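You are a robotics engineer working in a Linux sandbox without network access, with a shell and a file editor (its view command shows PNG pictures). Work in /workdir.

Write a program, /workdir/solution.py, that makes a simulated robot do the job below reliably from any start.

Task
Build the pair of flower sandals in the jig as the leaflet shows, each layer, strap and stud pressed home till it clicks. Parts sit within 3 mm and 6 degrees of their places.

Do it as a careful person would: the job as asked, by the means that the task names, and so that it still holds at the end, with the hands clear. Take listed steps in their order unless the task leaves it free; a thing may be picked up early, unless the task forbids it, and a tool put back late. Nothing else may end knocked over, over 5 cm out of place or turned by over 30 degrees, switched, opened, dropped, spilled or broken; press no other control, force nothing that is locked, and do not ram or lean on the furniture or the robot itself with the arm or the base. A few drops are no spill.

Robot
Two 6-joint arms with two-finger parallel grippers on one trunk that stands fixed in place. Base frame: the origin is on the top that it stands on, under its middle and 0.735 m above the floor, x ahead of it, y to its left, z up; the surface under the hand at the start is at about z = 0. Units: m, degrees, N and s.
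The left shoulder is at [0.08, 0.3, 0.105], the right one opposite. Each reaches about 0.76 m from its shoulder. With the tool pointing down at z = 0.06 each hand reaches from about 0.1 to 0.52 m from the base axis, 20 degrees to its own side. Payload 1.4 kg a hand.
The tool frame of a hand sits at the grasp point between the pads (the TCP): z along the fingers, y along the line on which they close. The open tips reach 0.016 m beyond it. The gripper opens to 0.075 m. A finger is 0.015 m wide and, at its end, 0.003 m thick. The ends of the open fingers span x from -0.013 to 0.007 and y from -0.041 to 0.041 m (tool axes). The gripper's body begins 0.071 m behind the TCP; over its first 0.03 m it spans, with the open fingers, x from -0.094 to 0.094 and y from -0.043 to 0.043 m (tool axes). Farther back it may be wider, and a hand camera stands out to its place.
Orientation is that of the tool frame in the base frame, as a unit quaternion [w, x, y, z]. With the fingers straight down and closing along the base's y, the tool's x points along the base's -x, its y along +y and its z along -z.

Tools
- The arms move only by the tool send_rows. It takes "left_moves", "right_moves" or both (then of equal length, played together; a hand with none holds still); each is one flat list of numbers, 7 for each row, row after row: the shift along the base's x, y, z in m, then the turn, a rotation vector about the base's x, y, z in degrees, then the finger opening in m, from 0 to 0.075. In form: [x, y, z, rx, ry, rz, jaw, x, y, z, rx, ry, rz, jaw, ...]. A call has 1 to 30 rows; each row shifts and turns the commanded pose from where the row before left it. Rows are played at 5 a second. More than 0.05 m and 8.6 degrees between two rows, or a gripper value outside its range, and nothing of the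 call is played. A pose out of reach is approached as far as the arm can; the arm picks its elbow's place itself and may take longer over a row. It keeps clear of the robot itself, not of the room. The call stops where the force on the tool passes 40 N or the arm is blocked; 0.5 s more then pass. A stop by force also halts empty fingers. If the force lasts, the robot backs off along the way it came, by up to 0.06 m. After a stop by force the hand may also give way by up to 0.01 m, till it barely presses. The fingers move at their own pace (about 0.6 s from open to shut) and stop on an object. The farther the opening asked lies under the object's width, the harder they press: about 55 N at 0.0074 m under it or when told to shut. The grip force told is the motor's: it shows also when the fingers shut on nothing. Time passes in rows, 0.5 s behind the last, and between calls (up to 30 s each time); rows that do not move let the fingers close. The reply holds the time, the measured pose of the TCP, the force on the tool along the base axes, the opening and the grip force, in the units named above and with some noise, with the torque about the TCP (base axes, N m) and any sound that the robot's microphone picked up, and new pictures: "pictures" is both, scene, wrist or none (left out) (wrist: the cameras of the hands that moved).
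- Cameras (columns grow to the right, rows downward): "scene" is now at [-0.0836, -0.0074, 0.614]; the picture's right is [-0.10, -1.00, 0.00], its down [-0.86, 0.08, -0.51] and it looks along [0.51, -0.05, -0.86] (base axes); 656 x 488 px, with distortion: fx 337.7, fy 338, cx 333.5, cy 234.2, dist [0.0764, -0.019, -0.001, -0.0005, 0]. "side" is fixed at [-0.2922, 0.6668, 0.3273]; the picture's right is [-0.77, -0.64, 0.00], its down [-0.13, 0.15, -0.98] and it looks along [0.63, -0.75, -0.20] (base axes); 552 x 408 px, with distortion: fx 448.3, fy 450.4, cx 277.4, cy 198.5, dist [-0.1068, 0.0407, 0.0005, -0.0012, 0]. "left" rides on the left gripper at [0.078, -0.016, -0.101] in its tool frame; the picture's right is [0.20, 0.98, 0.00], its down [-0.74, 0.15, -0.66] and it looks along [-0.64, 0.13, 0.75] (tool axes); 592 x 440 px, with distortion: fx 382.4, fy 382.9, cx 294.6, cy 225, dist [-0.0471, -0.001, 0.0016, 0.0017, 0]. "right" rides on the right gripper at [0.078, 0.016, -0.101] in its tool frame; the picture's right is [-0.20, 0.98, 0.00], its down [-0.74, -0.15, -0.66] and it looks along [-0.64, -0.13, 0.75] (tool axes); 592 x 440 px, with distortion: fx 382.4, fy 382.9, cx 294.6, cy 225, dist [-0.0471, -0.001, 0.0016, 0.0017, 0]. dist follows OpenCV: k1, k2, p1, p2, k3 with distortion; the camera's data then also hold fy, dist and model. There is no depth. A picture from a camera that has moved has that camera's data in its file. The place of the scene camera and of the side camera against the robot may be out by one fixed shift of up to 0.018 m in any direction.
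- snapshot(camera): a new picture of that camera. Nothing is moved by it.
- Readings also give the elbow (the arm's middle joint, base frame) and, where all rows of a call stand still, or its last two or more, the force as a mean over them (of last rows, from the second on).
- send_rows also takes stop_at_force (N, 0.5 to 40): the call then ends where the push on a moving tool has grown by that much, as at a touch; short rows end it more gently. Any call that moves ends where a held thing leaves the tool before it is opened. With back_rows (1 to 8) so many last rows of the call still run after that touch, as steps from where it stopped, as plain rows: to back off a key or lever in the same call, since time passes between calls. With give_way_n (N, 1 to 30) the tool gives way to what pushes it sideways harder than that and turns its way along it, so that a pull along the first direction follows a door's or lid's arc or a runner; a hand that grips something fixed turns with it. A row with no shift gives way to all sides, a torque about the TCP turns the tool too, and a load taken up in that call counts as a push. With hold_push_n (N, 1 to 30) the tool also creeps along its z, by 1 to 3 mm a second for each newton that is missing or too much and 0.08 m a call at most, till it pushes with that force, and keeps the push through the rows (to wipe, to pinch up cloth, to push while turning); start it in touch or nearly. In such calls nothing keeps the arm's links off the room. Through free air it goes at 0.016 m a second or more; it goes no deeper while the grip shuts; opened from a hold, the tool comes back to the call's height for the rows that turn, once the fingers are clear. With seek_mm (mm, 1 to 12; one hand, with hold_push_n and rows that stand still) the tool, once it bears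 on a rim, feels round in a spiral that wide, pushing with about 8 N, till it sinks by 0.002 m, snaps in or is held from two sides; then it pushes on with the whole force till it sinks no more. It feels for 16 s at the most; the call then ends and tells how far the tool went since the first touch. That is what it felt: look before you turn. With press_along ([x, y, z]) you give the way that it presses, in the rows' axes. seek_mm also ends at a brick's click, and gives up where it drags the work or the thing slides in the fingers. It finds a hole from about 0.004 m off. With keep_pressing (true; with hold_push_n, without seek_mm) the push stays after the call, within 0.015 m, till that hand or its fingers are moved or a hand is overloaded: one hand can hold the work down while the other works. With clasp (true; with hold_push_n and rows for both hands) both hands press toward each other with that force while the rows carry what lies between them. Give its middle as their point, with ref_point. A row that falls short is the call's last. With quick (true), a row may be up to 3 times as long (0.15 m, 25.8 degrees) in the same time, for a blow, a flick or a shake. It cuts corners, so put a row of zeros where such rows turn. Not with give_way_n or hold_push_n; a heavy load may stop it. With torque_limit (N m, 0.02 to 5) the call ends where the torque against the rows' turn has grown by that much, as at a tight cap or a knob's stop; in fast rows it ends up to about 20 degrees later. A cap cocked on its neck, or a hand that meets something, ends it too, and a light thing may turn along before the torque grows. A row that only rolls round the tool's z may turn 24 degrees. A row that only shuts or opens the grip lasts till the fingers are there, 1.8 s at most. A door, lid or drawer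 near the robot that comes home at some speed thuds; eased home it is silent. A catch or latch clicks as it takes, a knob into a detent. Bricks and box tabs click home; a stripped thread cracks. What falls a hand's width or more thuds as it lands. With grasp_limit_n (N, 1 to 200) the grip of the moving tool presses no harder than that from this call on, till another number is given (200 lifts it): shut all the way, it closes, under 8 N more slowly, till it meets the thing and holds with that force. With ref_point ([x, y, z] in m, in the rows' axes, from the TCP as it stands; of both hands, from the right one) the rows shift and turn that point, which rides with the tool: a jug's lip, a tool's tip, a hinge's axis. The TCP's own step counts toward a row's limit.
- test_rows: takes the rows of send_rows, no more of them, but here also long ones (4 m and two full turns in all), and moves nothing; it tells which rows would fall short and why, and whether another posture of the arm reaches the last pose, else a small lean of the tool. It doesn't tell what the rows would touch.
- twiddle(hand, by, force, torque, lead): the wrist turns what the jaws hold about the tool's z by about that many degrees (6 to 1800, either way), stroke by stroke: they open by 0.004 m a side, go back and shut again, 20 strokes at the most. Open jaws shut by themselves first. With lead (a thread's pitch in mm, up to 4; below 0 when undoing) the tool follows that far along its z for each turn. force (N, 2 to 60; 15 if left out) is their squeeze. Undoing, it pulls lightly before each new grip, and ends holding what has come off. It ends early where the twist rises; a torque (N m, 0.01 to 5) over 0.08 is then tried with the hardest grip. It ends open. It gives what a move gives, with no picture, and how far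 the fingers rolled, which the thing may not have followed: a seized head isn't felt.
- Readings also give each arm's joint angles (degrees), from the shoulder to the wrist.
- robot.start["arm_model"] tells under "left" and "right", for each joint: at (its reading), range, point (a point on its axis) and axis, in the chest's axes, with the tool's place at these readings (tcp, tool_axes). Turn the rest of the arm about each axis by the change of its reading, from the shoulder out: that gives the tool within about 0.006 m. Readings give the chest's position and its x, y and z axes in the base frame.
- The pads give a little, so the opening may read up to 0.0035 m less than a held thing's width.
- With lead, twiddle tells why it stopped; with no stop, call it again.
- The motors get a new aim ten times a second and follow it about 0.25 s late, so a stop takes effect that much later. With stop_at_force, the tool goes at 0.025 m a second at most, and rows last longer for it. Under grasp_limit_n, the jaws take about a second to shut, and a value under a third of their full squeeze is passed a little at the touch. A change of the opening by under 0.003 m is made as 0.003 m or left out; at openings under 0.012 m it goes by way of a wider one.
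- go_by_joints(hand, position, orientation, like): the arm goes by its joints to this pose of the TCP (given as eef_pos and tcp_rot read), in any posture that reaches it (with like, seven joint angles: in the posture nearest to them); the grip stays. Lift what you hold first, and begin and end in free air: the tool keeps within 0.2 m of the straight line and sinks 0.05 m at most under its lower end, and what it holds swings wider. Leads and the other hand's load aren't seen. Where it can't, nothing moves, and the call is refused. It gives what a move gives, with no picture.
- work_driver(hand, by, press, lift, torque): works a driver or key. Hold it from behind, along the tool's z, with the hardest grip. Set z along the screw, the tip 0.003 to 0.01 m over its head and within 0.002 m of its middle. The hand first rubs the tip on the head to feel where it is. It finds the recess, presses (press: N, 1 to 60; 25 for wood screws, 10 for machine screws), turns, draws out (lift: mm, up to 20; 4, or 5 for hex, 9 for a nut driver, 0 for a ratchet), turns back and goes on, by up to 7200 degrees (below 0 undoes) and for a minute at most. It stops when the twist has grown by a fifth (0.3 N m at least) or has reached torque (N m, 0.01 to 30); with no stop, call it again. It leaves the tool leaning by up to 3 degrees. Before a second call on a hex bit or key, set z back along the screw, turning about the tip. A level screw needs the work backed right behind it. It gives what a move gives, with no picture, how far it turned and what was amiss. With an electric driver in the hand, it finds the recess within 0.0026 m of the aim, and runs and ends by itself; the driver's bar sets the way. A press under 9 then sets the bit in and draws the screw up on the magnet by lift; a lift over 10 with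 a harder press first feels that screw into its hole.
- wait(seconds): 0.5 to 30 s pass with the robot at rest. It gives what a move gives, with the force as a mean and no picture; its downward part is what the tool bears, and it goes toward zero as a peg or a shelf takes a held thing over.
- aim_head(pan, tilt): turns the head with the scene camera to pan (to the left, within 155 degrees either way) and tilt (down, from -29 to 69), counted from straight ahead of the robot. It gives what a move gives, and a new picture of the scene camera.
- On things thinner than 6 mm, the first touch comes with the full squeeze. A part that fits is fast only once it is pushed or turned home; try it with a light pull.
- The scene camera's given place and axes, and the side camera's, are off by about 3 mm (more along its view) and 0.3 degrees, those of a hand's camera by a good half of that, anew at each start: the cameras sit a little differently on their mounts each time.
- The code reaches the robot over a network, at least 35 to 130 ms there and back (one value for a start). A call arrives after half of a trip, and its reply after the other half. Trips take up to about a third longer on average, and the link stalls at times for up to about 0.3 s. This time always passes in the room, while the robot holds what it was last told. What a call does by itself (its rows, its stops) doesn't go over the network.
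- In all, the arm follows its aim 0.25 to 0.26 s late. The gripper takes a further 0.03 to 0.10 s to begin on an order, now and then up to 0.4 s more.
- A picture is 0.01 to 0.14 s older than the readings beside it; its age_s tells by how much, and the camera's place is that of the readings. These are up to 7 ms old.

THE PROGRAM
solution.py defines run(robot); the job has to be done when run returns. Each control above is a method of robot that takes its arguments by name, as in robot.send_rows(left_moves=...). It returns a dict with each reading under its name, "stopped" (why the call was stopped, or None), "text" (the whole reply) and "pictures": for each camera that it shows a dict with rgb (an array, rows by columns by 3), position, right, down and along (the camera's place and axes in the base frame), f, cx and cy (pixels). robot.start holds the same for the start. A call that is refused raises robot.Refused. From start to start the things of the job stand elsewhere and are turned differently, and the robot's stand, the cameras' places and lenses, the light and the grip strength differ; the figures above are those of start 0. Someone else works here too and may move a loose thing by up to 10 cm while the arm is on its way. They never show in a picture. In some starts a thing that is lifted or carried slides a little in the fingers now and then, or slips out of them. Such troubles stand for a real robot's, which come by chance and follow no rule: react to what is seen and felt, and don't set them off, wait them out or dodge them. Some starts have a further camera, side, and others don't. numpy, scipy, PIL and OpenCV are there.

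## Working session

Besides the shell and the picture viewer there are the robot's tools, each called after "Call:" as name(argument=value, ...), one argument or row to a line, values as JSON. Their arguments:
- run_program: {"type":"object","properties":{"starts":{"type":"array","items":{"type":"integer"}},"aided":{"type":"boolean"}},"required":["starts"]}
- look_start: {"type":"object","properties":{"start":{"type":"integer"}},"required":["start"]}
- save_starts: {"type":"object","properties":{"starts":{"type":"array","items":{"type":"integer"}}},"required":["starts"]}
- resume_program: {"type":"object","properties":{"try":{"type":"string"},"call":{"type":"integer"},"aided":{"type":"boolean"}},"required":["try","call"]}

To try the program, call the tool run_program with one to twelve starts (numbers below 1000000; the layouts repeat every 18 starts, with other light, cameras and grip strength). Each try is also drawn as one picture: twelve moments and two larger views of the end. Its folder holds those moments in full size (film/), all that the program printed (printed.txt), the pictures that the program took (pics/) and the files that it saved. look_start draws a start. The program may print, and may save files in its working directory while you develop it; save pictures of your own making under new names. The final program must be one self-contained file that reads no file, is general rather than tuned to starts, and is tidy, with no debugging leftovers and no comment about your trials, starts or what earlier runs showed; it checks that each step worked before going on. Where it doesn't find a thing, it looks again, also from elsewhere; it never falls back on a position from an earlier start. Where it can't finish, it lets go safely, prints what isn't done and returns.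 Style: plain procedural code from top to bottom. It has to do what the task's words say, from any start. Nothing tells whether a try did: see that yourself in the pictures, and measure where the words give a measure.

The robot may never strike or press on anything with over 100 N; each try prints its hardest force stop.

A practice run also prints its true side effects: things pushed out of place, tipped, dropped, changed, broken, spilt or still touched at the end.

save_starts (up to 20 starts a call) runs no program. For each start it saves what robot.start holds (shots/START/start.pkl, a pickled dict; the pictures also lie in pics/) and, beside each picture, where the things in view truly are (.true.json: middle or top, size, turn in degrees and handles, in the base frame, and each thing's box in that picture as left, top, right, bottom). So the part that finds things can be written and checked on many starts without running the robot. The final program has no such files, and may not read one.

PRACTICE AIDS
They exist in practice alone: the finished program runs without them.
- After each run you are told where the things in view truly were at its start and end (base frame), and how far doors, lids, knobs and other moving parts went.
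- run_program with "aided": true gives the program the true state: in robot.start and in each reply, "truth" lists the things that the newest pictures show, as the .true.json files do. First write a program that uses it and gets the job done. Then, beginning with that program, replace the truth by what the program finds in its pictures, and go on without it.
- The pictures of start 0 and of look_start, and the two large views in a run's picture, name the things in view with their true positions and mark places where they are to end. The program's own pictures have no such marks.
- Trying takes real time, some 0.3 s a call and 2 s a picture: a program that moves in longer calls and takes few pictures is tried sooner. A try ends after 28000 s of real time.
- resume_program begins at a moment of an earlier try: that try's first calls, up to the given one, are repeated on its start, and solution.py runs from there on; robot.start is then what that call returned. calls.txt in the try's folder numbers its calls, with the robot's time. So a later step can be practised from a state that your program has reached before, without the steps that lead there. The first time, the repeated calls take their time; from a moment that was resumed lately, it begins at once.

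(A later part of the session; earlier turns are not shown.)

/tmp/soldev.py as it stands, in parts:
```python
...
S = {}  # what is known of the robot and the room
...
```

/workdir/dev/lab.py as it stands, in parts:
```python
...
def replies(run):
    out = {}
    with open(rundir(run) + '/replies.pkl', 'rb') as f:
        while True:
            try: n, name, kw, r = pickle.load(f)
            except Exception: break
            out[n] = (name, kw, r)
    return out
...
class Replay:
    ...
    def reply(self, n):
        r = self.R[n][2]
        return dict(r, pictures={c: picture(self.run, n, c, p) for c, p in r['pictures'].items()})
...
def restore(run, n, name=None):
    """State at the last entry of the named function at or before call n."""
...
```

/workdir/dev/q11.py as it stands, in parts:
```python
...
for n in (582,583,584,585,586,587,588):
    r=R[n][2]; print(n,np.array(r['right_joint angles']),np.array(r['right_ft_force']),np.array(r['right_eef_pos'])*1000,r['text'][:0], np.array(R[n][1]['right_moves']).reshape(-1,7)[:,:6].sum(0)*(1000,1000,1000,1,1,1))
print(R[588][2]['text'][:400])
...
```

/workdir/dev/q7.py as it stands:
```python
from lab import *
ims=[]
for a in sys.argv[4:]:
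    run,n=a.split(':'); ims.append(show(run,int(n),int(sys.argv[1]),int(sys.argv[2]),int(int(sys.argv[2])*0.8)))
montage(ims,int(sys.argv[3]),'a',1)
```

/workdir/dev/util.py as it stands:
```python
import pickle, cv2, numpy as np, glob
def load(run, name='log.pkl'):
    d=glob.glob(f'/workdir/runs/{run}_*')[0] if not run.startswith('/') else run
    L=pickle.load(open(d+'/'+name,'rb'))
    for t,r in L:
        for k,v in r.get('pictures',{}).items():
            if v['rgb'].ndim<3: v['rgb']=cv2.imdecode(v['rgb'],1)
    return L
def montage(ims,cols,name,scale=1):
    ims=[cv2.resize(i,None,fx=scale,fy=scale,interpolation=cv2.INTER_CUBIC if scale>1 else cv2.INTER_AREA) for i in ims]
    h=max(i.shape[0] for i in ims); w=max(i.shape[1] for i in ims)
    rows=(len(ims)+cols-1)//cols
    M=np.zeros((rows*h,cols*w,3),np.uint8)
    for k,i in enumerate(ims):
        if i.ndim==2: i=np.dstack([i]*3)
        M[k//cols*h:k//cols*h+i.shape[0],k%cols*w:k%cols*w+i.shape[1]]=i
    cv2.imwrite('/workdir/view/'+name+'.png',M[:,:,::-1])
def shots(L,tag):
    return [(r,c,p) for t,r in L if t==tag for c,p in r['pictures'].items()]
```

```bash
cd /workdir/dev; cat src/e_plan.py
```

```text
# ---------------------------------------------------------------- planning grasps and regrasps

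def grasp(site, tilt, width, price, use, lean=0.):
    """Fingertips at a site's origin, closing along its y. A tilt below 0 lowers the camera.

    A lean lowers one finger; the part turns square to the fingers as they shut. 'seat' grasps can seat
    the part, 'move' grasps turn it over or round, and 'rescue' grasps get it out of awkward places.
    """
    approach, grip = (site @ turn('y', tilt) @ turn('x', angle) @ DOWN @ shift(*-TIP) for angle in (lean, 0))
    return approach, grip, width, price + abs(lean) / 8, use


def sole_grasps(kind, side):
    for (x, y, wider), tilt, yaw in product(((-15, 3, 0), (-40, 0.9, 1), (29, 0.3, 15)), (0, -15, -30, 14, 28), (0, 180)):
        z = (3 if kind == 'midsole' else 1.5) + 5.4 * abs(np.sin(np.radians(tilt)))
        yield grasp(shift(x, y * side, z) @ turn('z', yaw), tilt, KINDS[kind]['width'] + wider,
                    abs(tilt) / 25 + 1.5 * (wider > 0), 'seat')
        yield grasp(shift(x, y * side, z + 2.5) @ turn('z', yaw), tilt, KINDS[kind]['width'] + wider, 4, 'rescue')


def strap_grasps(kind, side):
    """Across both feet or, while it lies on its edge, by its wall."""
    (outer, inner, width, _), span = STRAPS[kind], KINDS[kind]['width']
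    lying, points = resting(kind, side)[0], shape(kind, side)['skin']
    for end in turn('z', np.array([0, 180])):
        for x, z, tilt, price in ((0, 3.5, 0, 0), (0, 4, -12, 1), (0, 4, 12, 1), (3, 1, 41, 0), (-3, 1, -54, 0.3),
                                  (1, 1.5, 68, 0.2), (-1, 1.5, -68, 0.2), (0, 2, 90, 0), (0, 2, -90, 0)):
            yield grasp(end @ shift(x, 0, z), tilt, span, price, 'seat' if abs(tilt) < 20 else 'move')
        for tilt in (52, 112, 130, -112, -130):
            yield grasp(end @ shift(2 * np.sign(tilt), 0, 2), tilt, span, 0.5, 'rescue')
    a, b = np.add(outer, inner) / 2
    for angle in np.radians((25, 50, 130, 155) if kind == 'toe strap' else (15, 165)):
        y, z = a * np.cos(angle), b * np.sin(angle)
        wall = (shift(width / 2 - 9 + STAGGER * side * (2 * angle / np.pi - 1), y, z)
                @ turn('x', np.degrees(np.arctan2(z / b ** 2, y / a ** 2))) @ turn('y', 90))
        for yaw, tilt, lean in product((0, 180), (0, -20, -38), (0, 12, -12, 24, -24)):
            found = [grasp(end @ wall @ turn('z', yaw), tilt, 4, 1.5 - tilt / 40, 'rescue', lean)
                     for end in turn('z', np.array([0, 180]))]
            if carry(lying @ found[0][0] @ inv(found[0][1]), points)[:, 2].min() > -2.5:
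                yield from found


def small_grasps(kind):
    z, yaws = {'cushion': (7.3, range(0, 360, 15)), 'flower': (1.2, range(18, 360, 36)), 'stud': (2, range(0, 360, 15))}[kind]
    for tilt, yaw, lean in product((0, -15, -30, -42, -49, 15, 30), yaws, (0,) if kind == 'flower' else (0, 10, -10)):
        lifted = z + (5.4 * abs(np.sin(np.radians(tilt))) + abs(lean) / 5 if kind != 'cushion' else 0)
        usual = tilt in (0, -15) and not lean and (kind == 'flower' or yaw % 30 == 0)
        yield grasp(shift(z=lifted) @ turn('z', yaw), tilt, KINDS[kind]['width'], abs(tilt) / 12 + abs(lean) / 8,
                    'seat' if usual else 'rescue', lean)
    if kind in ROUND:
        for yaw, tilt in ((0, -52), (0, -62), (0, -74), (0, -95), (0, -125), (0, -145),
                          (180, 38), (180, 50), (180, 62), (180, 95), (180, 125), (180, 140)):
            yield grasp(shift(z=6.3) @ turn('z', yaw) @ turn('y', tilt) @ shift(z=-3), 0, KINDS[kind]['width'], 1, 'move')
    if kind == 'cushion':
        for height, yaw, tilt in product((-2, 4), (90, -90), (0, -20, -40, 20)):
            site = shift(z=6.5) @ turn('y', -90) @ shift(z=height) @ turn('z', yaw)
            yield grasp(site, tilt, KINDS[kind]['top'], 2, 'rescue')


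@lru_cache(None)
def grasps(kind, side):
    found = sole_grasps(kind, side) if kind in SOLES else strap_grasps(kind, side) if kind in STRAPS else small_grasps(kind)
    return tuple(map(np.array, zip(*found)))


def parent(part):
    carrier = KINDS[part['kind']]['on']
    return next(thing for thing in [S['jig']] + S['parts']
                if thing['kind'] == carrier and (carrier == 'jig' or thing['side'] == part['side']))


def seat_pose(part):
    (x, y, z), below = KINDS[part['kind']]['seat'], parent(part)
    return (below['pose'] if below['home'] else seat_pose(below)) @ shift(x, y * part['side'], z)


def effort(hand, poses, opening, maps, slack=0.):
    """A price for having the tool at each of the poses and just back from it; infinite where it can't be.

    It rises near joint limits, in tight places, where the camera's sight is barred, and after mishaps there.
    """
    if poses.size > 16 * 12000:
        return np.concatenate([effort(hand, half, opening, maps, slack) for half in np.array_split(poses, 2)])
    flat, opening = poses.reshape(-1, 4, 4), np.broadcast_to(opening, poses.shape[:-2]).ravel()
    (q, margin), (q_back, margin_back) = joints_for(hand, flat), joints_for(hand, backed(flat, BACK))
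    margin = np.minimum(margin, margin_back + 2)
    price = np.full(len(flat), np.inf)
    ok = np.flatnonzero(margin > 4 - 2 * slack)
    for at, least in ((q, 0.5 - slack), (q_back, 6 - 2 * slack)):
        if len(ok):
            ok = ok[room(hand, at[ok], opening[ok], maps, close=True) > least]
    if len(ok):
        crowded = above(maps['wide'], carry(flat[ok], np.concatenate(gripper_points(hand, opening[ok]), -2))) < -1
        sight = np.linspace(TIP, S['mount'][hand][:3, 3], 16)[2:]
        blind = above(maps['tips'], carry(flat[ok], sight)) < 0
        price[ok] = np.maximum(22 - margin[ok], 0) / 14 + 0.5 * crowded + 3 * blind
        for mishap in S['mishaps']:
            price[ok] += 2 * np.exp(-(((flat[ok] - mishap) * (1.3, 1.3, 1.3, 1 / 70)) ** 2).sum((1, 2)))
    return price.reshape(poses.shape[:-2])


def releases(part):
    """Ways to put a part down, as the pose to let go of it in and the one that it comes to rest in."""
    if part['kind'] in STRAPS:
        lying, standing = resting(part['kind'], part['side'])
        return ([(shift(z=0.8) @ rest, rest) for rest in (lying, lying @ turn('z', 180))]
                + [(shift(z=1.6) @ standing @ turn('y', lean), standing) for lean in (-4, 4)])
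    ways = [(shift(z=0.8), np.eye(4))]
    if part['kind'] in ROUND and part['pose'][2, 2] < 0.7:
        ways += [(grounded(part, turn('y', tilt), 2), np.eye(4)) for tilt in (14, 26)]
        ways.append((grounded(part, turn('y', 95), 1), grounded(part, turn('y', 95))))
    return ways


def free_spots(part, maps):
    """Random places on the table for the part: the poses to let go of it in, and those it comes to rest in."""
    rng, ways = np.random.default_rng(len(S['mishaps'])), np.array(releases(part))
    count = 400 * len(ways)
    place = shift(rng.uniform(S['base'][0, 3] + 130, 200, 12 * count), rng.uniform(-400, 360, 12 * count))
    poses = (place @ turn('z', rng.uniform(0, 360, len(place))))[:, None] @ rng.choice(ways, len(place))
    points = carry(poses[:, 0], shape(part['kind'], part['side'])['skin'][::13])
    points += 6 * unit(points - points.mean(1, keepdims=True))
    return poses[height_at(maps['tight'], points).max(1) == 0][:count].swapaxes(0, 1)


def plan(part, spare=15, cramped=False):
    """The cheapest way from where the part is to its seat, with regrasps on the table if need be.

    The fingers open by the spare beyond the part's width; if cramped, the first grasp keeps less clear
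    of things. Gives that grasp and the price of going on from each place where it could end, or None.
    """
    maps, (approaches, grips, widths, prices, uses) = chart(part), grasps(part['kind'], part['side'])
    first_maps = dict(maps, tight=maps['tips']) if cramped else maps
    openings, turns = np.minimum(widths + spare, 75), KINDS[part['kind']]['turns']
    seats = seat_pose(part) @ turn('z', np.arange(turns) * 360 / turns)
    release, rest = free_spots(part, maps)
    release, rest = np.concatenate([seats, release]), np.concatenate([seats, rest])
    ways, first, put, take = [], [], [], []
    for hand in S['hands']:
        here = effort(hand, part['pose'] @ approaches, openings, first_maps) + prices
        chosen = np.union1d(np.flatnonzero(uses != 'rescue'), [i for i in np.argsort(here)[:6] if here[i] < np.inf])
        chosen = chosen.astype(int)
        ways += [(hand, i) for i in chosen]
        first.append(here[chosen])
        put.append(effort(hand, release[:, None] @ grips[chosen], openings[chosen], maps))
        put[-1][:turns, uses[chosen] != 'seat'] = np.inf
        take.append(effort(hand, rest[turns:, None] @ approaches[chosen], openings[chosen], maps) + prices[chosen])
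    first, put, take = np.hstack(first), np.hstack(put), np.hstack(take)
    to_go = np.r_[np.zeros(turns), np.full(len(release) - turns, np.inf)]
    for _ in range(5):
        onward = (put + to_go[:, None]).min(0)
        to_go[turns:] = 4 + (take + onward).min(1)
    if (first + onward).min() == np.inf:
        return None
    hand, i = ways[np.argmin(first + onward)]
    return dict(part=part, hand=hand, approach=approaches[i], grip=grips[i], width=widths[i],
                opening=round(openings[i]), seating=uses[i] == 'seat', maps=first_maps, release=release, rest=rest,
                to_go=to_go, troubles=0)


def next_move(part):
    """A plan for the part or, where it can't be had, one that takes a neighbour out of its way, or None."""
    way = plan(part) or plan(part, 8)
    neighbours = [thing for thing in known() if thing is not part and not thing['home']]
    for thing in sorted(neighbours, key=lambda one: apart(skin(one)[::5], skin(part)[::5])):
        if not way and apart(skin(thing)[::5], skin(part)[::5]) < 60:
            way = plan(thing) or plan(thing, 8)
            if way:
                near = norm(way['rest'][:, :2, 3] - part['pose'][:2, 3], axis=1) < 150
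                way.update(seating=False, to_go=way['to_go'] + 20 * near)
    return way or plan(part, 12, cramped=True) or plan(part, 7, cramped=True)


def plan_shove(part):
    """The best straight push of the shut fingertips that takes a part into the open: hand, first pose, shift."""
    maps, with_it, points, rng = chart(part), chart(), skin(part), S['rng']
    middle, lowest = points.mean(0) * (1, 1, 0), points[:, 2].min()
    best = (np.inf, None, None, None)
    for heading, length in product(range(0, 360, 15), (25, 55, 90, 130)):
        frame = shift(*middle) @ turn('z', heading)
        steps = np.linspace(0, length, 12)[:, None] * frame[:3, 0]
        way = points[::5] + steps[:, None]
        snags = (way[..., 2] + 2 < height_at(maps['tips'], way)).mean(1)
        if snags.max() > snags[0] + 0.04 or way[-1, :, 0].min() < S['base'][0, 3] + 60:
            continue
        ahead, aside, _ = carry(inv(frame), points).T
        sides, tilts = rng.uniform(0.8 * aside.min(), 0.8 * aside.max(), 60), rng.uniform(-40, 25, 60)
        rear = np.where(np.abs(aside - sides[:, None]) < 6, ahead, 0).min(1)
        starts = (frame @ shift(rear - rng.uniform(8, 18, 60), sides, lowest + 1.5 + np.abs(tilts) / 11)
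                  @ turn('z', rng.uniform(0, 360, 60)) @ turn('y', tilts) @ DOWN @ shift(*-TIP))
        crowded = (height_at(maps['wide'], way[-1]) > lowest + 1).mean()
        for hand in S['hands']:
            price = effort(hand, starts, 0, with_it) + np.abs(sides) / np.ptp(aside) * 10 + length / 50 + 30 * crowded
            for i in [i for i in np.argsort(price)[:5] if price[i] < best[0]]:
                total = price[i] + effort(hand, shift(*steps.T) @ starts[i], 0, maps).max()
                best = min(best, (total, hand, starts[i], steps[-1]), key=lambda one: one[0])
    if best[0] == np.inf:
        raise mislaid(part, 'can be neither grasped nor pushed clear')
    return best[1:]
```

```bash
cd /workdir/dev; cat src/b_see.py
```

```text
# ---------------------------------------------------------------- fitting shapes to pictures

def camera_pose(picture):
    pose = shift(*np.multiply(picture['position'], 1000))
    u, _, v = np.linalg.svd(np.c_[picture['right'], picture['down'], picture['along']])
    pose[:3, :3] = u @ v
    return pose


def as_view(picture, pose):
    """The picture without distortion. 'free' holds each pixel's distance from where nothing can be seen."""
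    f, cx, cy = picture['f'], picture['cx'], picture['cy']
    lens = np.array([[f, 0, cx], [0, picture.get('fy', f), cy], [0, 0, 1]])
    ideal = np.array([[f, 0, cx], [0, f, cy], [0, 0, 1]])
    height, width = picture['rgb'].shape[:2]
    u, v = cv2.initUndistortRectifyMap(lens, np.array(picture.get('dist', [0] * 5), float), None, ideal,
                                       (width, height), cv2.CV_32FC1)
    rgb = cv2.remap(picture['rgb'].astype(np.float32), u, v, cv2.INTER_CUBIC, borderMode=cv2.BORDER_REPLICATE)
    inside = (u > 0) & (u < width - 1) & (v > 0) & (v < height - 1)
    return dict(rgb=cv2.GaussianBlur(unstitched(rgb.clip(0, 255)), (0, 0), 0.6), f=f, centre=np.array([cx, cy]),
                pose=pose, free=free_map(inside), fields={})


def unstitched(rgb):
    """The picture without the straps' light stitches, which would be taken for their edges."""
    disc = cv2.getStructuringElement(cv2.MORPH_ELLIPSE, (9, 9))
    red = cv2.morphologyEx((rgb[..., 0] + 6 > 2.2 * (rgb[..., 1] + 6)).astype(np.uint8), cv2.MORPH_CLOSE, disc)
    return np.where(red[..., None], cv2.morphologyEx(rgb, cv2.MORPH_OPEN, disc), rgb)


def free_map(mask):
    distances = cv2.distanceTransform(np.pad(mask[1:-1, 1:-1], 1).astype(np.uint8), cv2.DIST_L2, 3)
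    return np.ceil(distances).clip(0, 255).astype(np.uint8)


def project(view, points):
    """Pixels of points that are given in the camera's frame."""
    return view['f'] * points[..., :2] / np.maximum(points[..., 2:], 1) + view['centre']


def pixels(view, points):
    return project(view, carry(inv(view['pose']), points))


def sample(image, uv):
    column = np.clip(uv[..., 0] + 0.5, 0, image.shape[1] - 1).astype(int)
    return image[np.clip(uv[..., 1] + 0.5, 0, image.shape[0] - 1).astype(int), column]


def hand_view(hand, picture):
    """A view from a hand's camera, with the gripper masked out."""
    mount = S['mount'][hand]
    view = as_view(picture, tool(hand) @ mount)
    mask = (view['free'] > 0).astype(np.uint8)
    mask[365:] = 0
    for side in SIDES.values():
        rings = [np.c_[loop, np.full(4, z)] for loop, z in finger_rings(side, gape(hand))]
        for pair in zip(rings, rings[1:]):
            corners = np.round(project(view, carry(inv(mount), np.vstack(pair)))).astype(np.int32)
            cv2.fillConvexPoly(mask, cv2.convexHull(corners), 0)
    return dict(view, free=free_map(mask), hand=hand, q=joints(hand))


def tone(view):
    """Log brightness and, weighted up as shadows hardly change it, log colour."""
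    mix = np.array([np.ones(3) / 6, np.array([1, -1, 0]) * 1.41, np.array([1, 1, -2]) * 0.82], np.float32)
    return np.log(view['rgb'] + 12) @ mix.T


def edge_field(image, floor):
    """Edges as vectors at twice their normal's angle, of length near 1 where they are clear."""
    gx, gy = cv2.Sobel(image, -1, 1, 0) / 8, cv2.Sobel(image, -1, 0, 1) / 8
    xx, yy, xy = (gx * gx).sum(2), (gy * gy).sum(2), (gx * gy).sum(2)
    return np.dstack([xx - yy, 2 * xy]) / (xx + yy + floor ** 2)[..., None]


def field(view, blur):
    """The view's edges, blurred. They take much memory, so they are kept for the last few views only."""
    fields = view['fields']
    if not fields:
        fields[0] = edge_field(tone(view), 0.02) * (view['free'] > 3)[..., None]
        KEPT_FIELDS.append(fields)
        if len(KEPT_FIELDS) > 6:
            KEPT_FIELDS.pop(0).clear()
    if blur not in fields:
        fields[blur] = cv2.GaussianBlur(fields[0], (0, 0), blur)
    return fields[blur]


def doubled(normals):
    x, y = normals[..., 0], normals[..., 1]
    return np.stack([x * x - y * y, 2 * x * y], -1)


def hidden(points, eye, things):
    """Which points some thing hides from the eye."""
    out = np.zeros(len(points), bool)
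    for thing in things:
        body = shape(thing['kind'], thing['side'])['solid']
        if body is None:
            continue
        local = inv(thing['pose'] @ body['frame'])
        start = carry(local, points)
        ray = carry(local, eye[None]) - start + 1e-9
        a, b = (body['low'] - start) / ray, (body['high'] - start) / ray
        enter = np.maximum(np.minimum(a, b).max(1), 0.5 / norm(ray, axis=1))
        leave = np.minimum(np.maximum(a, b).min(1), 1)
        k = np.flatnonzero((leave > enter) & ~out)
        steps = enter[k, None] + (leave - enter)[k, None] * np.linspace(0, 1, 24)
        cells = 4 * (start[k, None, :2] + ray[k, None, :2] * steps[..., None] - body['low'][:2])
        out[k] = sample(body['mask'], cells).any(1)
    return out


def visible_edges(view, things, others, margin):
    """Points of the things' outlines, creases and printed lines in the view.

    Gives them with their normals in the picture (outward on outlines), and which are outline or print.
    """
    eye, found = view['pose'][:3, 3], []
    for thing in things:
        edges = shape(thing['kind'], thing['side'])['edges']
        facing = np.einsum('nk,njk->nj', carry(inv(thing['pose']), eye[None]) - edges[:, 0], edges[:, 2:]) > 0
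        outline, printed = facing[:, 0] != facing[:, 1], ~edges[:, 2].any(1)
        crease = facing.all(1) & ((edges[:, 2] * edges[:, 3]).sum(1) < 0.6) & (thing['kind'] != 'finger')
        keep = outline | crease | printed
        edges = edges[keep] @ thing['pose'][:3, :3].T
        found.append(np.c_[edges[:, 0] + thing['pose'][:3, 3], edges[:, 1], edges[:, 2] + edges[:, 3],
                           outline[keep], printed[keep]])
    found = np.vstack(found)
    if margin is not None:
        found = found[sample(view['free'], pixels(view, found[:, :3])) > margin]
    found = found[~hidden(found[:, :3], eye, [*things, *others])]
    points = found[:, :3]
    uv = pixels(view, points)
    normals = unit(pixels(view, points + 0.1 * found[:, 3:6]) - uv)[:, ::-1] * (1, -1)
    normals[((pixels(view, points + 0.1 * found[:, 6:9]) - uv) * normals).sum(1) < 0] *= -1
    return points, normals, found[:, 9] > 0, found[:, 10] > 0


def find_edges(view, uv, normals, printed, reach):
    """How far along its normal the picture's edge (or dark line) lies from each point, and its strength."""
    steps = np.arange(-reach - 1, reach + 1.01, 0.5)
    across = normals[:, ::-1] * (-1, 1)
    profile = 0
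    for aside in (-1.2, 0, 1.2):
        grid = ((uv + aside * across)[:, None] + normals[:, None] * steps[:, None]).astype(np.float32)
        profile = profile + cv2.remap(view['rgb'], grid, None, cv2.INTER_LINEAR, borderMode=cv2.BORDER_REPLICATE) / 3
    steps, before, after = steps[2:-2], profile[:, :-4], profile[:, 4:]
    ratio = np.log(after + 12) - np.log(before + 12)
    strength = np.hypot(0.5 * ratio.mean(2), 2 * norm(ratio - ratio.mean(2, keepdims=True), axis=2))
    slope = norm(after - before, axis=2)
    grey = np.pad(profile[printed].mean(2), ((0, 0), (3, 3)), 'edge')
    left, middle, right = grey[:, :-10], grey[:, 5:-5], grey[:, 10:]
    slope[printed] = (left + right) / 2 - middle
    strength[printed] = np.maximum(np.minimum(left, right) - middle, 0) / (middle + 12)
    strength[:, [0, -1]] = 0
    strength[:, 1:-1] *= (slope[:, 1:-1] >= slope[:, :-2]) & (slope[:, 1:-1] > slope[:, 2:])
    i = np.arange(len(uv))
    j = np.clip((np.sqrt(strength) * np.exp(-0.5 * (steps / (0.8 * reach)) ** 2)).argmax(1), 1, len(steps) - 2)
    a, b, c = slope[i, j - 1], slope[i, j], slope[i, j + 1]
    return steps[j] + 0.5 * np.clip(0.5 * (a - c) / np.minimum(a - 2 * b + c, -1e-6), -1, 1), strength[i, j]


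def moved(things, motion):
    return [dict(thing, pose=motion @ thing['pose']) for thing in things]


def rough_fit(views, things, pivot, covariance, others=(), count=400, finest=1):
    """A random search for the twist about the pivot that lays the things' edges on the pictures' edges."""
    root, rng = np.linalg.cholesky(covariance + 1e-8 * np.eye(6)), np.random.default_rng(0)
    sets, reach = [], 0
    for view in views:
        points, normals, _, _ = visible_edges(view, things, others, None)
        near = np.flatnonzero(np.abs(pixels(view, points) - view['centre']).max(1) < 340)
        near = near[::1 + len(near) * len(views) // 260]
        if len(near):
            camera, points = inv(view['pose']) @ pivot, carry(inv(pivot), points[near])
            sets.append((view, camera, points, doubled(normals[near])))
            sway = project(view, carry(camera @ twist(root.T), points)) - project(view, carry(camera, points))
            reach = max(reach, np.sqrt(np.median((sway ** 2).sum((0, 2))) / 2))
    best, score, scale = np.zeros((1, 6)), 0, 1.1
    for blur in [b for b in (9, 9, 5, 5, 3, 3, 2, 1) if finest <= b < 0.6 * reach or b == finest] if sets else ():
        tried = np.vstack([best, best[rng.integers(len(best), size=count)] + scale * rng.normal(size=(count, 6))])
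        motions = twist(tried @ root.T)
        scores = sum((sample(field(view, blur), project(view, carry(camera @ motions, points))) * wanted).sum((1, 2))
                     for view, camera, points, wanted in sets) / sum(len(s[2]) for s in sets)
        scores *= np.exp(-0.01 * (tried ** 2).sum(1))
        best, score = tried[np.argsort(-scores)[:count // 25]], scores.max()
        scale = min(0.6 * scale, 0.8 * blur / reach)
    return root @ best[0], score


def fit(views, things, pivot, covariance, others=(), count=400):
    """Fit the things, as one body, to the views; the covariance is that of their twist about the pivot.

    Gives the twist, the motion that it means, what the pictures alone tell of it (an information
    matrix), the share of the edges that were found, and the number of edge points in sight.
    """
    x = rough_fit(views, things, pivot, covariance, others, count)[0]
    prior = inv(covariance + 1e-8 * np.eye(6))
    quality, told, seen = 0, np.zeros((6, 6)), 0
    for reach in (3, 2.5, 2, 1.5, 1.5):
        placed, rows = moved(things, pivot @ twist(x) @ inv(pivot)), []
        for view in views:
            points, normals, outline, printed = visible_edges(view, placed, others, 4)
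            if len(points):
                uv = pixels(view, points)
                pull = np.stack([((pixels(view, points + 0.01 * axis) - uv) * normals).sum(1) / 0.01
                                 for axis in pivot[:3, :3].T], 1)
                lever = np.radians(np.cross(carry(inv(pivot), points) - x[:3], pull))
                clear = (sample(field(view, 0.7), uv) * doubled(normals)).sum(1)
                rows.append(np.c_[pull, lever, outline, np.c_[find_edges(view, uv, normals, printed, reach)], clear])
        seen = sum(map(len, rows))
        if seen < 12:
            return dict(twist=0 * x, motion=np.eye(4), told=0 * told, quality=0, seen=seen)
        rows = np.vstack(rows)
        slopes, (miss, strength, clear) = rows[:, :7], rows[:, 7:].T
        weight = np.clip(strength / 0.15, 0, 1) * (strength > 0.04) / (1 + (miss / (0.3 * reach)) ** 2) ** 2
        weight *= min(1, 80 / (weight.sum() + 1e-9)) / 0.45 ** 2
        normal, pulled = slopes.T @ (slopes * weight[:, None]), slopes.T @ (weight * miss)
        # Blur makes all outlines look a little wider or narrower: that is solved for too, and dropped.
        coupling = normal[:6, 6] / (normal[6, 6] + 1 / 0.3 ** 2)
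        told = normal[:6, :6] - np.outer(coupling, normal[6, :6])
        x = x + np.linalg.solve(told + prior, pulled[:6] - coupling * pulled[6] - prior @ x)
        quality = np.mean((np.abs(miss) < 1) & (strength > 0.04) & (clear > 0.1))
    return dict(twist=x, motion=pivot @ twist(x) @ inv(pivot), told=told, quality=quality, seen=seen)


# ---------------------------------------------------------------- calibration

def nominal_mount(hand):
    side = SIDES[hand]
    return camera_pose(dict(position=(0.078, -0.016 * side, -0.101), right=(0.2028 * side, 0.9792, 0),
                            down=(-0.7387, 0.153 * side, -0.6565), along=(-0.6428, 0.1331 * side, 0.7544)))


def find_mount(hand, pictures):
    """The camera's true place on the gripper, from how the open fingers look."""
    mount = nominal_mount(hand)
    views = [as_view(picture, mount) for picture in pictures]
    for view in views:
        view['free'][320:] = 0
    fingers = [dict(kind='finger', side=side, pose=np.eye(4)) for side in SIDES.values()]
    found = fit(views, fingers, mount, spread((1.8, 1.8, 1.8, 0.1, 0.1, 0.1)), count=1000)
    return inv(found['motion']) @ mount


def error_slopes(hand, q):
    """How the tool's pose, in its own frame, changes with each of the arm's errors."""
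    varied = tool_at(hand, q, S['errors'][hand] + 0.01 * np.eye(len(ERROR_MEAN)))
    return untwist(inv(tool_at(hand, q)) @ varied).T / 0.01


def doubt(hand, q):
    """The covariance of the tool's true pose about its reckoned one, in its own frame."""
    slopes = error_slopes(hand, q)
    return slopes @ S['error covariance'][hand] @ slopes.T + spread(PLAY)


def learn(view, found, pivot, covariance, looseness):
    """Refine an arm's errors by a fit of things whose own pose is uncertain by the looseness."""
    hand, q = view['hand'], view['q']
    reckoned = view['pose'] @ inv(S['mount'][hand])
    to_pivot = adjoint(inv(pivot) @ reckoned)
    fade = inv(np.eye(6) + found['told'] @ (looseness + to_pivot @ spread(PLAY) @ to_pivot.T))
    pull = (found['told'] + inv(covariance + 1e-8 * np.eye(6))) @ found['twist']
    S['lessons'][hand].append((q, reckoned, pivot, fade @ found['told'], fade @ pull))
    for _ in range(2):
        normal = inv(spread(ERROR_SPREAD))
        pulled = normal @ (ERROR_MEAN - S['errors'][hand])
        for q, reckoned, pivot, told, pull in S['lessons'][hand]:
            true = tool_at(hand, q)
            seeming = untwist(inv(pivot) @ reckoned @ inv(true) @ pivot)
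            slopes = -adjoint(inv(pivot) @ true) @ error_slopes(hand, q)
            normal = normal + slopes.T @ told @ slopes
            pulled = pulled + slopes.T @ (pull - told @ seeming)
        S['errors'][hand] = S['errors'][hand] + np.linalg.solve(normal, pulled)
    S['error covariance'][hand] = inv(normal)


def landmarks():
    return [S['jig']] + [part for part in S['parts'] if part['home']]


def anchor(view, others=(), teach=True, count=400):
    """Correct a hand view's pose by the jig and what is built on it, but for the others. Tells whether that worked."""
    hand, pivot = view['hand'], view['pose']
    covariance = (2 if teach else 6) * reframed(doubt(hand, view['q']), inv(S['mount'][hand]))
    marks = [mark for mark in landmarks() if all(mark is not thing for thing in others)]
    found = fit([view], marks, pivot, covariance, others, count if teach else 1200)
    if found['quality'] < 0.4 or found['seen'] < 60:
        return False
    if teach:
        learn(view, found, pivot, covariance, np.zeros((6, 6)))
    view['pose'] = inv(found['motion']) @ view['pose']
    return True
```

```bash
cd /workdir/dev; cat lab.py | head -120; cat tr.sh; cat src/tail.py 2>/dev/null | head -120; ls
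```

```text
"""Offline tools: import the dev build, restore states, replay calls, draw overlays."""
import sys, pickle, glob, json, importlib.util, cv2, numpy as np
src = open('/workdir/dev/sol.py').read() + open('/workdir/dev/tail.py').read()
open('/tmp/soldev.py', 'w').write(src)
exec(compile(src, '/tmp/soldev.py', 'exec'), globals())
from util import montage, load

def rundir(run): return sorted(glob.glob(f'/workdir/runs/{int(run):03d}_*'))[0]
def replies(run):
    out = {}
    with open(rundir(run) + '/replies.pkl', 'rb') as f:
        while True:
            try: n, name, kw, r = pickle.load(f)
            except Exception: break
            out[n] = (name, kw, r)
    return out
def picture(run, n, cam, meta):
    return dict(meta, rgb=cv2.imread(picture_files(run)[n, cam])[:, :, ::-1].copy())
@lru_cache(None)
def picture_files(run):
    out, R = {}, replies(run)
    for cam in ('left', 'right', 'scene', 'side'):
        files = sorted(glob.glob(rundir(run) + f'/pics/*_{cam}.png'), key=lambda f: int(os.path.basename(f).split('_')[0]))
        files = [f for f in files if not os.path.basename(f).startswith('000')]
        out.update({(n, cam): f for n, f in zip([n for n in R if cam in R[n][2]['pictures']], files)})
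    return out
class Replay:
    class Refused(Exception): pass
    def __init__(self, run, n=0):
        self.run, self.R = run, replies(run); REC['n'] = n
        self.start = pickle.load(open(rundir(run) + '/start.pkl', 'rb'))
    def reply(self, n):
        r = self.R[n][2]
        return dict(r, pictures={c: picture(self.run, n, c, p) for c, p in r['pictures'].items()})
    def __getattr__(self, name):
        def call(**kw):
            REC['n'] += 1
            if self.R[REC['n']][0] != name or kw.get('pictures') != self.R[REC['n']][1].get('pictures'): raise EOFError(f"replay diverges at {REC['n']}")
            return self.reply(REC['n'])
        return call
def index(run): return pickle.load(open(rundir(run) + '/index.pkl', 'rb'))
def restore(run, n, name=None):
    """State at the last entry of the named function at or before call n."""
    k = [e for e in index(run) if e[0] <= n and name in (None, e[1])][-1]
    with open(rundir(run) + '/states.pkl', 'rb') as f:
        f.seek(k[2]); state, args = pickle.load(f)
    robot = Replay(run, k[0])
    S.clear(); S.update(came={h: [PARKED] for h in SIDES}); S.update(state, robot=robot)
    now = S['now']; S['now'] = dict(robot.start)
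    S['blank'] = {h: hand_view(h, robot.start['pictures'][h]) for h in SIDES} if all(h in robot.start['pictures'] for h in SIDES) else None
    S['now'] = now; S['bench'] = bench_heights()
    return args
def view_at(run, n):
    r = S['robot'].reply(n); S['now'].update(r); (h, p), = r['pictures'].items()
    return hand_view(h, p)
def overlay(view, things, others=(), scale=2, box=None, colour=(0, 255, 0), im=None):
    if im is None: im = cv2.resize(view['rgb'].clip(0, 255).astype(np.uint8), None, fx=scale, fy=scale, interpolation=cv2.INTER_CUBIC)
    pts = visible_edges(view, things, others, 2)[0]
    for u, v in (pixels(view, pts) + 0.5) * scale - 0.5: cv2.circle(im, (int(round(u)), int(round(v))), 1, colour, -1) if scale > 2 else im.__setitem__((int(round(min(v, im.shape[0]-1))), int(round(min(u, im.shape[1]-1)))), colour)
    if box: im = im[box[1] * scale:box[3] * scale, box[0] * scale:box[2] * scale]
    return im
class Still:
    class Refused(Exception): pass
    def __init__(self, start): self.start = start
    def snapshot(self, camera): return dict(self.start)
    def aim_head(self, **kw): raise EOFError
def shot(n): return pickle.load(open(f'/workdir/shots/{n}/start.pkl', 'rb'))
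def rundir(run):
    if isinstance(run,str) and '_' in run: return '/workdir/runs/'+run.replace('_','_start').zfill(9+len(run.split('_')[1]))
    return sorted(glob.glob(f'/workdir/runs/{int(run):03d}_*'))[0]
def all_truth(run):
    T={}
    for t in pickle.load(open(rundir(run)+'/start.pkl','rb')).get('truth',[]): T[t['name'],tuple(t['centre'])]=t
    for n,(name,kw,r) in replies(run).items():
        for t in r.get('truth') or []: T[t['name'],tuple(t['centre'])]=t
    return list(T.values())
def survey_views(run):
    restore(run,10**6,'survey'); S['hands']=[h for h in SIDES if S['lessons'][h]]
    R=S['robot'].R; views=[view_at(run,n) for n in R if R[n][1].get('pictures')=='wrist']
    return [v for v in views if v['hand'] in S['hands']]
def crop(v,things,s=4,w=60,h=50,others=()):
    u=pixels(v,skin(things[0])).mean(0).astype(int); x0,y0=int(np.clip(u[0]-w,0,592-2*w)),int(np.clip(u[1]-h,0,440-2*h))
    return overlay(v,things,others,scale=s,box=(x0,y0,x0+2*w,y0+2*h))
def truths(run,n,word):
    return [(np.round(np.array(t['centre'])*1000).astype(int).tolist(),t['yaw'],t['tilt']) for t in Replay(run).R[n][2].get('truth') or [] if word in t['name']]
def show(run,n,s=4,w=60,h=50):
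    """Overlay of what the function that took picture n made of it."""
    names=[e for e in index(run) if e[0]==n-1 and e[1] in('locate','inspect','aim_at_seat')]
    if not names:
        restore(run,n,'deliver'); v=view_at(run,n); sense_grip(v); return crop(v,[held_thing(v,S['held']['pose'])],s,w,h)
    name=names[-1][1]; a=restore(run,n-1,name); v=view_at(run,n)
    if name=='aim_at_seat':
        sense_grip(v); th=held_thing(v,S['held']['pose']); im=crop(v,[th],s,w,h); return im
    part=a[1]
    if name=='locate': f=sighting(v,part,5)
    else:
        anchor(v,[part],False); f=fit([v],[part],origin(part['pose']),spread((1.5,1.5,1.5,1.5,1.5,3)),landmarks())
    return crop(v,[dict(part,pose=f['motion']@part['pose'])],s,w,h,[t for t in known() if t is not part])
#!/bin/bash
# tr.sh run_start from to [grep -v pattern]
d=/workdir/runs/$(printf %03d ${1%_*})_start${1#*_}
awk -v a=$2 -v b=$3 '$1>=a && $1<=b' $d/trace.txt | grep -v "${4:-XXX}" | sed -E 's/^ *([0-9]+) +[0-9.]+ +/\1 /; s/ +/ /g; s/\[ /[/g; s/ \]/]/g; s/-0\.([] ])/0\1/g; s/\.([] ])/\1/g' | cut -c1-150
armfit.py
ba.pkl
ba.py
ba1.py
ba2.py
ba3.py
ba4.py
ba5.py
ba6.py
ba7.py
ba_1.pkl
ba_2.pkl
ba_3.pkl
ba_4.pkl
base.py
build.sh
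dry.py
dryall.sh
e1.py
e10.py
e2.py
e3.py
e5.py
e6.py
e7.py
e8.py
e9.py
ed.py
fitfinger.py
jigs.pkl
jigs2.pkl
k0.py
kin.py
lab.py
lf.py
m1.py
m2.py
mem.py
mesh.py
mkresume.py
outline0.npy
outline1.npy
q1.py
q10.py
q11.py
q12.py
q2.py
q20.py
q3.py
q4.py
q5.py
q6.py
q7.py
q8.py
q9.py
sol.py
src
src_016
src_019
straps.pkl
t.py
t1.py
t10.py
t11.py
t12.py
t2.py
t3.py
t4.py
t5.py
t6.py
t7.py
t8.py
t9.py
tail.py
tr.sh
util.py
vis0.py
x0.py
```

```bash
cd /workdir/dev; bash tr.sh 23_25 174 200 | cut -c1-220
```

```text
174 go [-0.3 1.1 -0.3 0.4 -0.1 0.2] z 52.5 F [0.1 0.3 -1.8]
174 plan right tread right grip [-16.5 -3 17 0 0 180] seating True 0.8s
174 pick right tread right grip [-16.5 -3 17 0 0 180] seating True
174 fingers 65 -> 65.1 0.1
175 travel right [21 7.6 113.6 61.2 -0.6 15.4] 0.0s
176 go [-0.5 -0.1 -0.5 -0.1 0 0] z 52.0 F [-2.7 -1.2 -0.5]
177 fit tread 1 q=0.78 n=101 [-1.2 0 0.1 0 0 1.2]
177 located [-39.9 -162.3 0.1 0.1 0 -173.5] truth [265 -202 7] yaw -173.0 tilt 0 z [0.0, 0.014] | mine [257.6 -199.8 0]
178 go [-0.2 0.6 -0.4 -0.1 0.1 0.3] z 31.1 F [0.1 -0.3 1.2]
179 fit tread 1 q=0.78 n=105 [0.1 0 0.1 0 -0.2 0]
179 located [-39.7 -162.3 0.1 0.3 0 -173.5] truth [265 -202 7] yaw -173.0 tilt 0 z [0.0, 0.014] | mine [257.8 -199.8 0]
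180 go [0.1 0.3 -0.4 -0.1 -0.1 0] z 20.1 F [-0.2 -0.6 -0.3]
181 go [0.2 -0.5 0.2 -0.1 -0.1 -0.2] z 17.1 F [0.1 -0.3 -0.1]
182 fingers 0 -> 46.6 32.8
183 go [-0.4 -1.3 1.3 -0.1 0.3 -0.2] z 48.6 F [2.3 0.5 -0.4]
184 fit tread 1 q=0.29 n=92 [2 -0.2 0.1 -0.6 -0.9 1.9]
184 fit tread 1 q=0.38 n=89 [1.7 -0.2 0.3 -0.5 -0.3 3.2]
184 fit tread 1 q=0.34 n=87 [1.7 -0.1 0.3 -0.8 -0.6 3.2]
184 fit tread 1 q=0.28 n=86 [1.8 -0.1 0.2 -0.6 -0.9 3.8]
184 fit tread 1 q=0.35 n=84 [1.7 -0.1 0.3 -0.5 -0.8 4.3]
184 fit tread 1 q=0.36 n=84 [1.9 -0.1 0.2 -0.6 -1 4.8]
184 fit tread 1 q=0.42 n=84 [1.6 -0.1 0.5 -0.6 -1.3 5.5]
184 fit tread 1 q=0.33 n=82 [2 0 0.3 -1 -1 5.7]
184 fit tread 1 q=0.25 n=79 [2.5 0.4 0.4 -0.2 -1.3 5.8]
184 fit tread 1 q=0.31 n=78 [2.8 0.2 0.3 -0.8 -1 6.3]
184 fit tread 1 q=0.31 n=80 [2.3 -1.2 0.2 -0.1 -0.5 -3.4]
184 fit tread 1 q=0.33 n=80 [2.6 -1.1 -0.1 -0.2 -0.5 -4]
184 fit tread 1 q=0.35 n=85 [1.3 -0.3 0.8 -1.4 -2.5 4.6]
184 fit tread 1 q=0.82 n=83 [-1.4 0.5 3.1 -3 -16 -3]
184 deliver
184 put_down [37.3 -257.7 0.8 0 0 -99.2] [37.3 -257.7 0 0 0 -99.2]
185 travel right [20.2 15.9 108.4 64 14.9 -57.2] 0.0s
188 go [0.2 5 -3.3 1.5 -0.2 -0.4] z 28.1 F [2.8 5.7 23.2]
189 fit tread 1 q=0.82 n=83 [-0.2 0.2 -1.5 0.3 6.1 0.3]
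190 !! stopped in row 3 (right hand): the force on the tool passed its limit at 48 N (the readings are from after the stop); the commanded pose is now
190 TROUBLE go the right arm did not get there: stopped in row 3 (right hand): the force on the tool passed its limit at 48 N (the readings are from a
190 back_off
192 go [0.8 -1.4 0.7 -0.7 -0.1 0.4] z 58.2 F [1.5 -0.1 -1]
192 fit_part right tread
192 deliver
192 put_down [84.3 -282.9 0.8 0 0 73.7] [84.3 -282.9 0 0 0 73.7]
194 travel right [-18.8 18.5 103.2 63.8 -9.7 89.5] 0.0s
195 go [0.2 -0.1 0.1 0 -0.1 0.1] z 27.2 F [0.8 0.1 -1.1]
196 fit tread 1 q=0.48 n=83 [1.5 0.7 1.4 0.1 6.8 1.2]
196 fit tread 1 q=0.76 n=88 [-0.1 -0.2 -3.3 -1.5 13.9 0.1]
197 go [-0.8 0.1 -0.3 -0.3 0.3 0.2] z 17.8 F [0.5 0.4 -0.1]
198 fingers 65 -> 64.9 0.1
200 go [-0.6 0.2 -0.8 0 -0.2 0.1] z 54.2 F [-0.8 0.6 -0.4]
200 plan right tread right grip [-13.5 -3 17 0 0 0] seating True 0.8s
200 pick right tread right grip [-13.5 -3 17 0 0 0] seating True
200 fingers 65 -> 65.1 0.1
```

```bash
cd /workdir/dev; cat > q30.py <<'E'
from lab import *
run='23_25'
R=replies(run)
for n in range(182,200):
    name,kw,r=R[n]
    t=[(np.round(np.array(t['centre'])*1000).astype(int).tolist(),t['yaw'],t['tilt'], t.get('z')) for t in r.get('truth') or [] if 'tread' in t['name'] and t['centre'][1]<-0.1]
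    w,x,y,z=r['right_tcp_rot']; Rm=Rotation.from_quat([x,y,z,w]).as_matrix()
    print(n, np.round(np.array(r['right_eef_pos'])*1000,1), np.round(Rm[:,2],2), r['right_ft_force'], r['right_grip_width'], t if kw.get('pictures') else '', (r['stopped'] or '')[:60], 'slid' in r['text'])
E
python q30.py; python q7.py 2 140 3 23_25:184 23_25:189 23_25:196
```

```text
182 [ 280.9 -199.9   17.8] [-0. -0. -1.] [0.2, 0.0, 0.3] 0.0466   False
183 [ 281.5 -198.9   48.4] [-0. -0. -1.] [2.3, 0.5, -0.4] 0.0462   False
184 [ 281.7 -199.    48.6] [-0. -0. -1.] [-0.9, -0.6, -1.6] 0.0462 [([266, -201, 32], -171.0, 15, None)]  False
185 [ 342.3 -280.1   51.8] [-0.1 -0.3 -1. ] [-1.3, -0.9, -0.4] 0.0462   False
186 [ 343.5 -282.    36.2] [-0.  -0.3 -0.9] [1.7, 6.2, 15.2] 0.0462   False
187 [ 342.5 -283.3   33.5] [-0.  -0.3 -0.9] [3.3, 7.9, 21.2] 0.0462   False
188 [ 342.7 -284.2   32.4] [-0.  -0.3 -0.9] [2.8, 5.7, 23.2] 0.0462   False
189 [ 342.9 -284.5   32.3] [-0.  -0.3 -0.9] [2.6, 5.7, 24.1] 0.0462 [([344, -301, 27], -99.0, 8, None)]  False
190 [ 342.  -291.    33.8] [-0.  -0.3 -1. ] [0.6, 0.3, 10.8] 0.0462  stopped in row 3 (right hand): the force on the tool passed  False
191 [ 342.1 -284.2   52.3] [-0.  -0.2 -1. ] [0.1, 0.3, -0.5] 0.0462   False
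192 [ 341.1 -286.5   57.9] [-0.  -0.3 -1. ] [1.5, -0.1, -1.0] 0.0462   False
193 [ 390.  -338.    75.4] [ 0.   0.2 -1. ] [-3.1, 0.2, -0.6] 0.0462   False
194 [ 387.2 -336.7   48.9] [-0.   0.2 -1. ] [-0.6, 0.5, 1.3] 0.0462   False
195 [ 386.7 -336.1   26.4] [-0.   0.2 -1. ] [0.8, 0.1, -1.1] 0.0462   False
196 [ 386.6 -336.1   26.4] [-0.   0.2 -1. ] [1.3, 0.3, 0.0] 0.0462 [([389, -321, 20], 73.0, 8, None)]  False
197 [ 388.4 -335.3   17.4] [-0.1  0.1 -1. ] [0.5, 0.4, -0.1] 0.0462   False
198 [ 381.7 -333.2   18.9] [-0.1  0.1 -1. ] [-3.4, 0.3, 4.5] 0.0649   False
199 [ 389.4 -335.3   51.7] [-0.1  0.1 -1. ] [0.6, 0.5, -1.0] 0.0651   False
 184  396.0 fit tread 1 q=0.81 n=83 [ 0.2  0.  -0.2 -0.4  0.1 -0.3]
 184  403.7 fit tread 1 q=0.82 n=83 [-0.2  0.2 -1.5  0.3  6.1  0.3]
 192  416.7 fit tread 1 q=0.48 n=83 [1.5 0.7 1.4 0.1 6.8 1.2]
 192  416.7 fit tread 1 q=0.76 n=88 [-0.1 -0.2 -3.3 -1.5 13.9  0.1]
```

View /workdir/view/a.png

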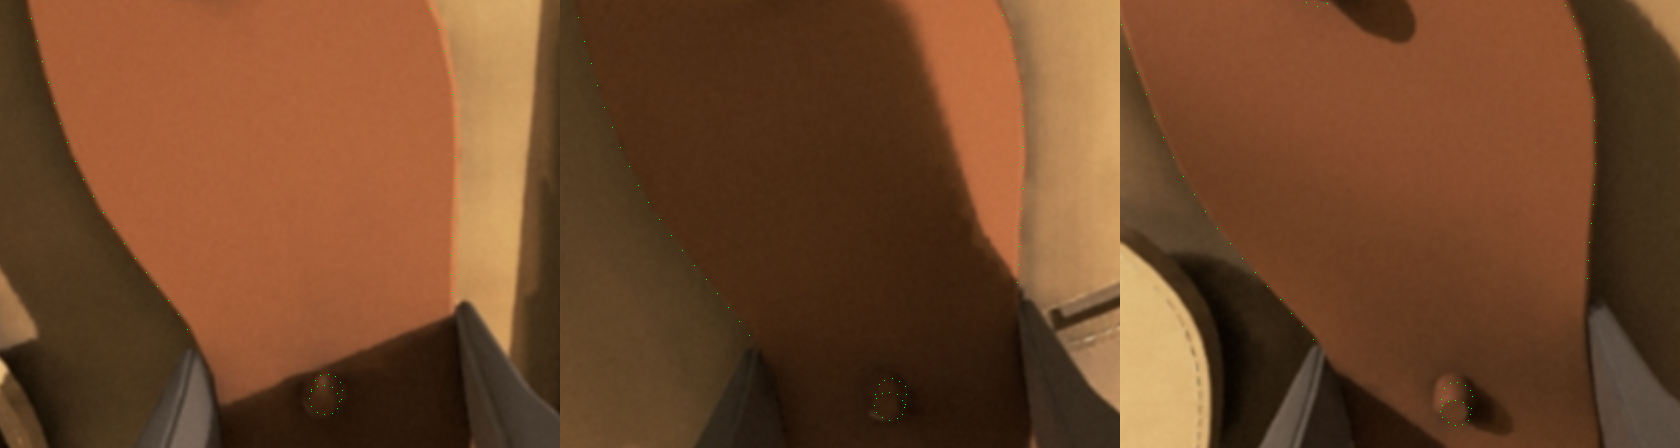

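```bash
cd /workdir/dev; cat > q30.py <<'E'
from lab import *
run='23_25'
R=replies(run)
for n in (184,189,196):
    print(n,[(t['name'],np.round(np.array(t['centre'])*1000).astype(int).tolist(),t['yaw'],t['tilt']) for t in R[n][2].get('truth') if np.hypot(t['centre'][0]-.344,t['centre'][1]+.3)<.16])
restore(run,184,'put_down')
for p in S['parts']:
    c=(inv(S['base'])@p['pose'])[:3,3]
    if np.hypot(c[0]-344,c[1]+300)<160: print(p['name'],c.round(),p['lost'])
ims=[]
for n in (189,196):
    ims.append(S['robot'].reply(n)['pictures']['right']['rgb'])
montage(ims,2,'a',1)
E
python q30.py
```

```text
184 [('right tread sole', [266, -201, 32], -171.0, 15), ('strap flower', [492, -347, 3], -59.0, 0), ('right midsole', [453, -206, 9], -3.0, 0), ('right footbed', [275, -300, 16], 2.0, 0), ('right instep strap', [274, -407, 11], -3.0, 91)]
189 [('right tread sole', [344, -301, 27], -99.0, 8), ('strap flower', [492, -347, 3], -59.0, 0), ('right midsole', [453, -206, 9], -3.0, 0), ('right footbed', [282, -312, 28], 8.0, 19), ('right instep strap', [274, -407, 11], -3.0, 91)]
196 [('right tread sole', [389, -321, 20], 73.0, 8), ('strap flower', [492, -347, 3], -59.0, 0), ('right midsole', [453, -206, 9], -3.0, 0), ('right footbed', [277, -317, 16], 10.0, 0), ('right instep strap', [274, -407, 11], -3.0, 91)]
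right tread [ 258. -200.    0.] False
right midsole [ 445. -203.    0.] FalseTraceback (most recent call last):
  File "/workdir/dev/q30.py", line 8, in <module>
    c=(inv(S['base'])@p['pose'])[:3,3]
       ~~~~~~~~~~~~~~^~~~~~~~~~
ValueError: matmul: Input operand 1 does not have enough dimensions (has 0, gufunc core with signature (n?,k),(k,m?)->(n?,m?) requires 1)
```

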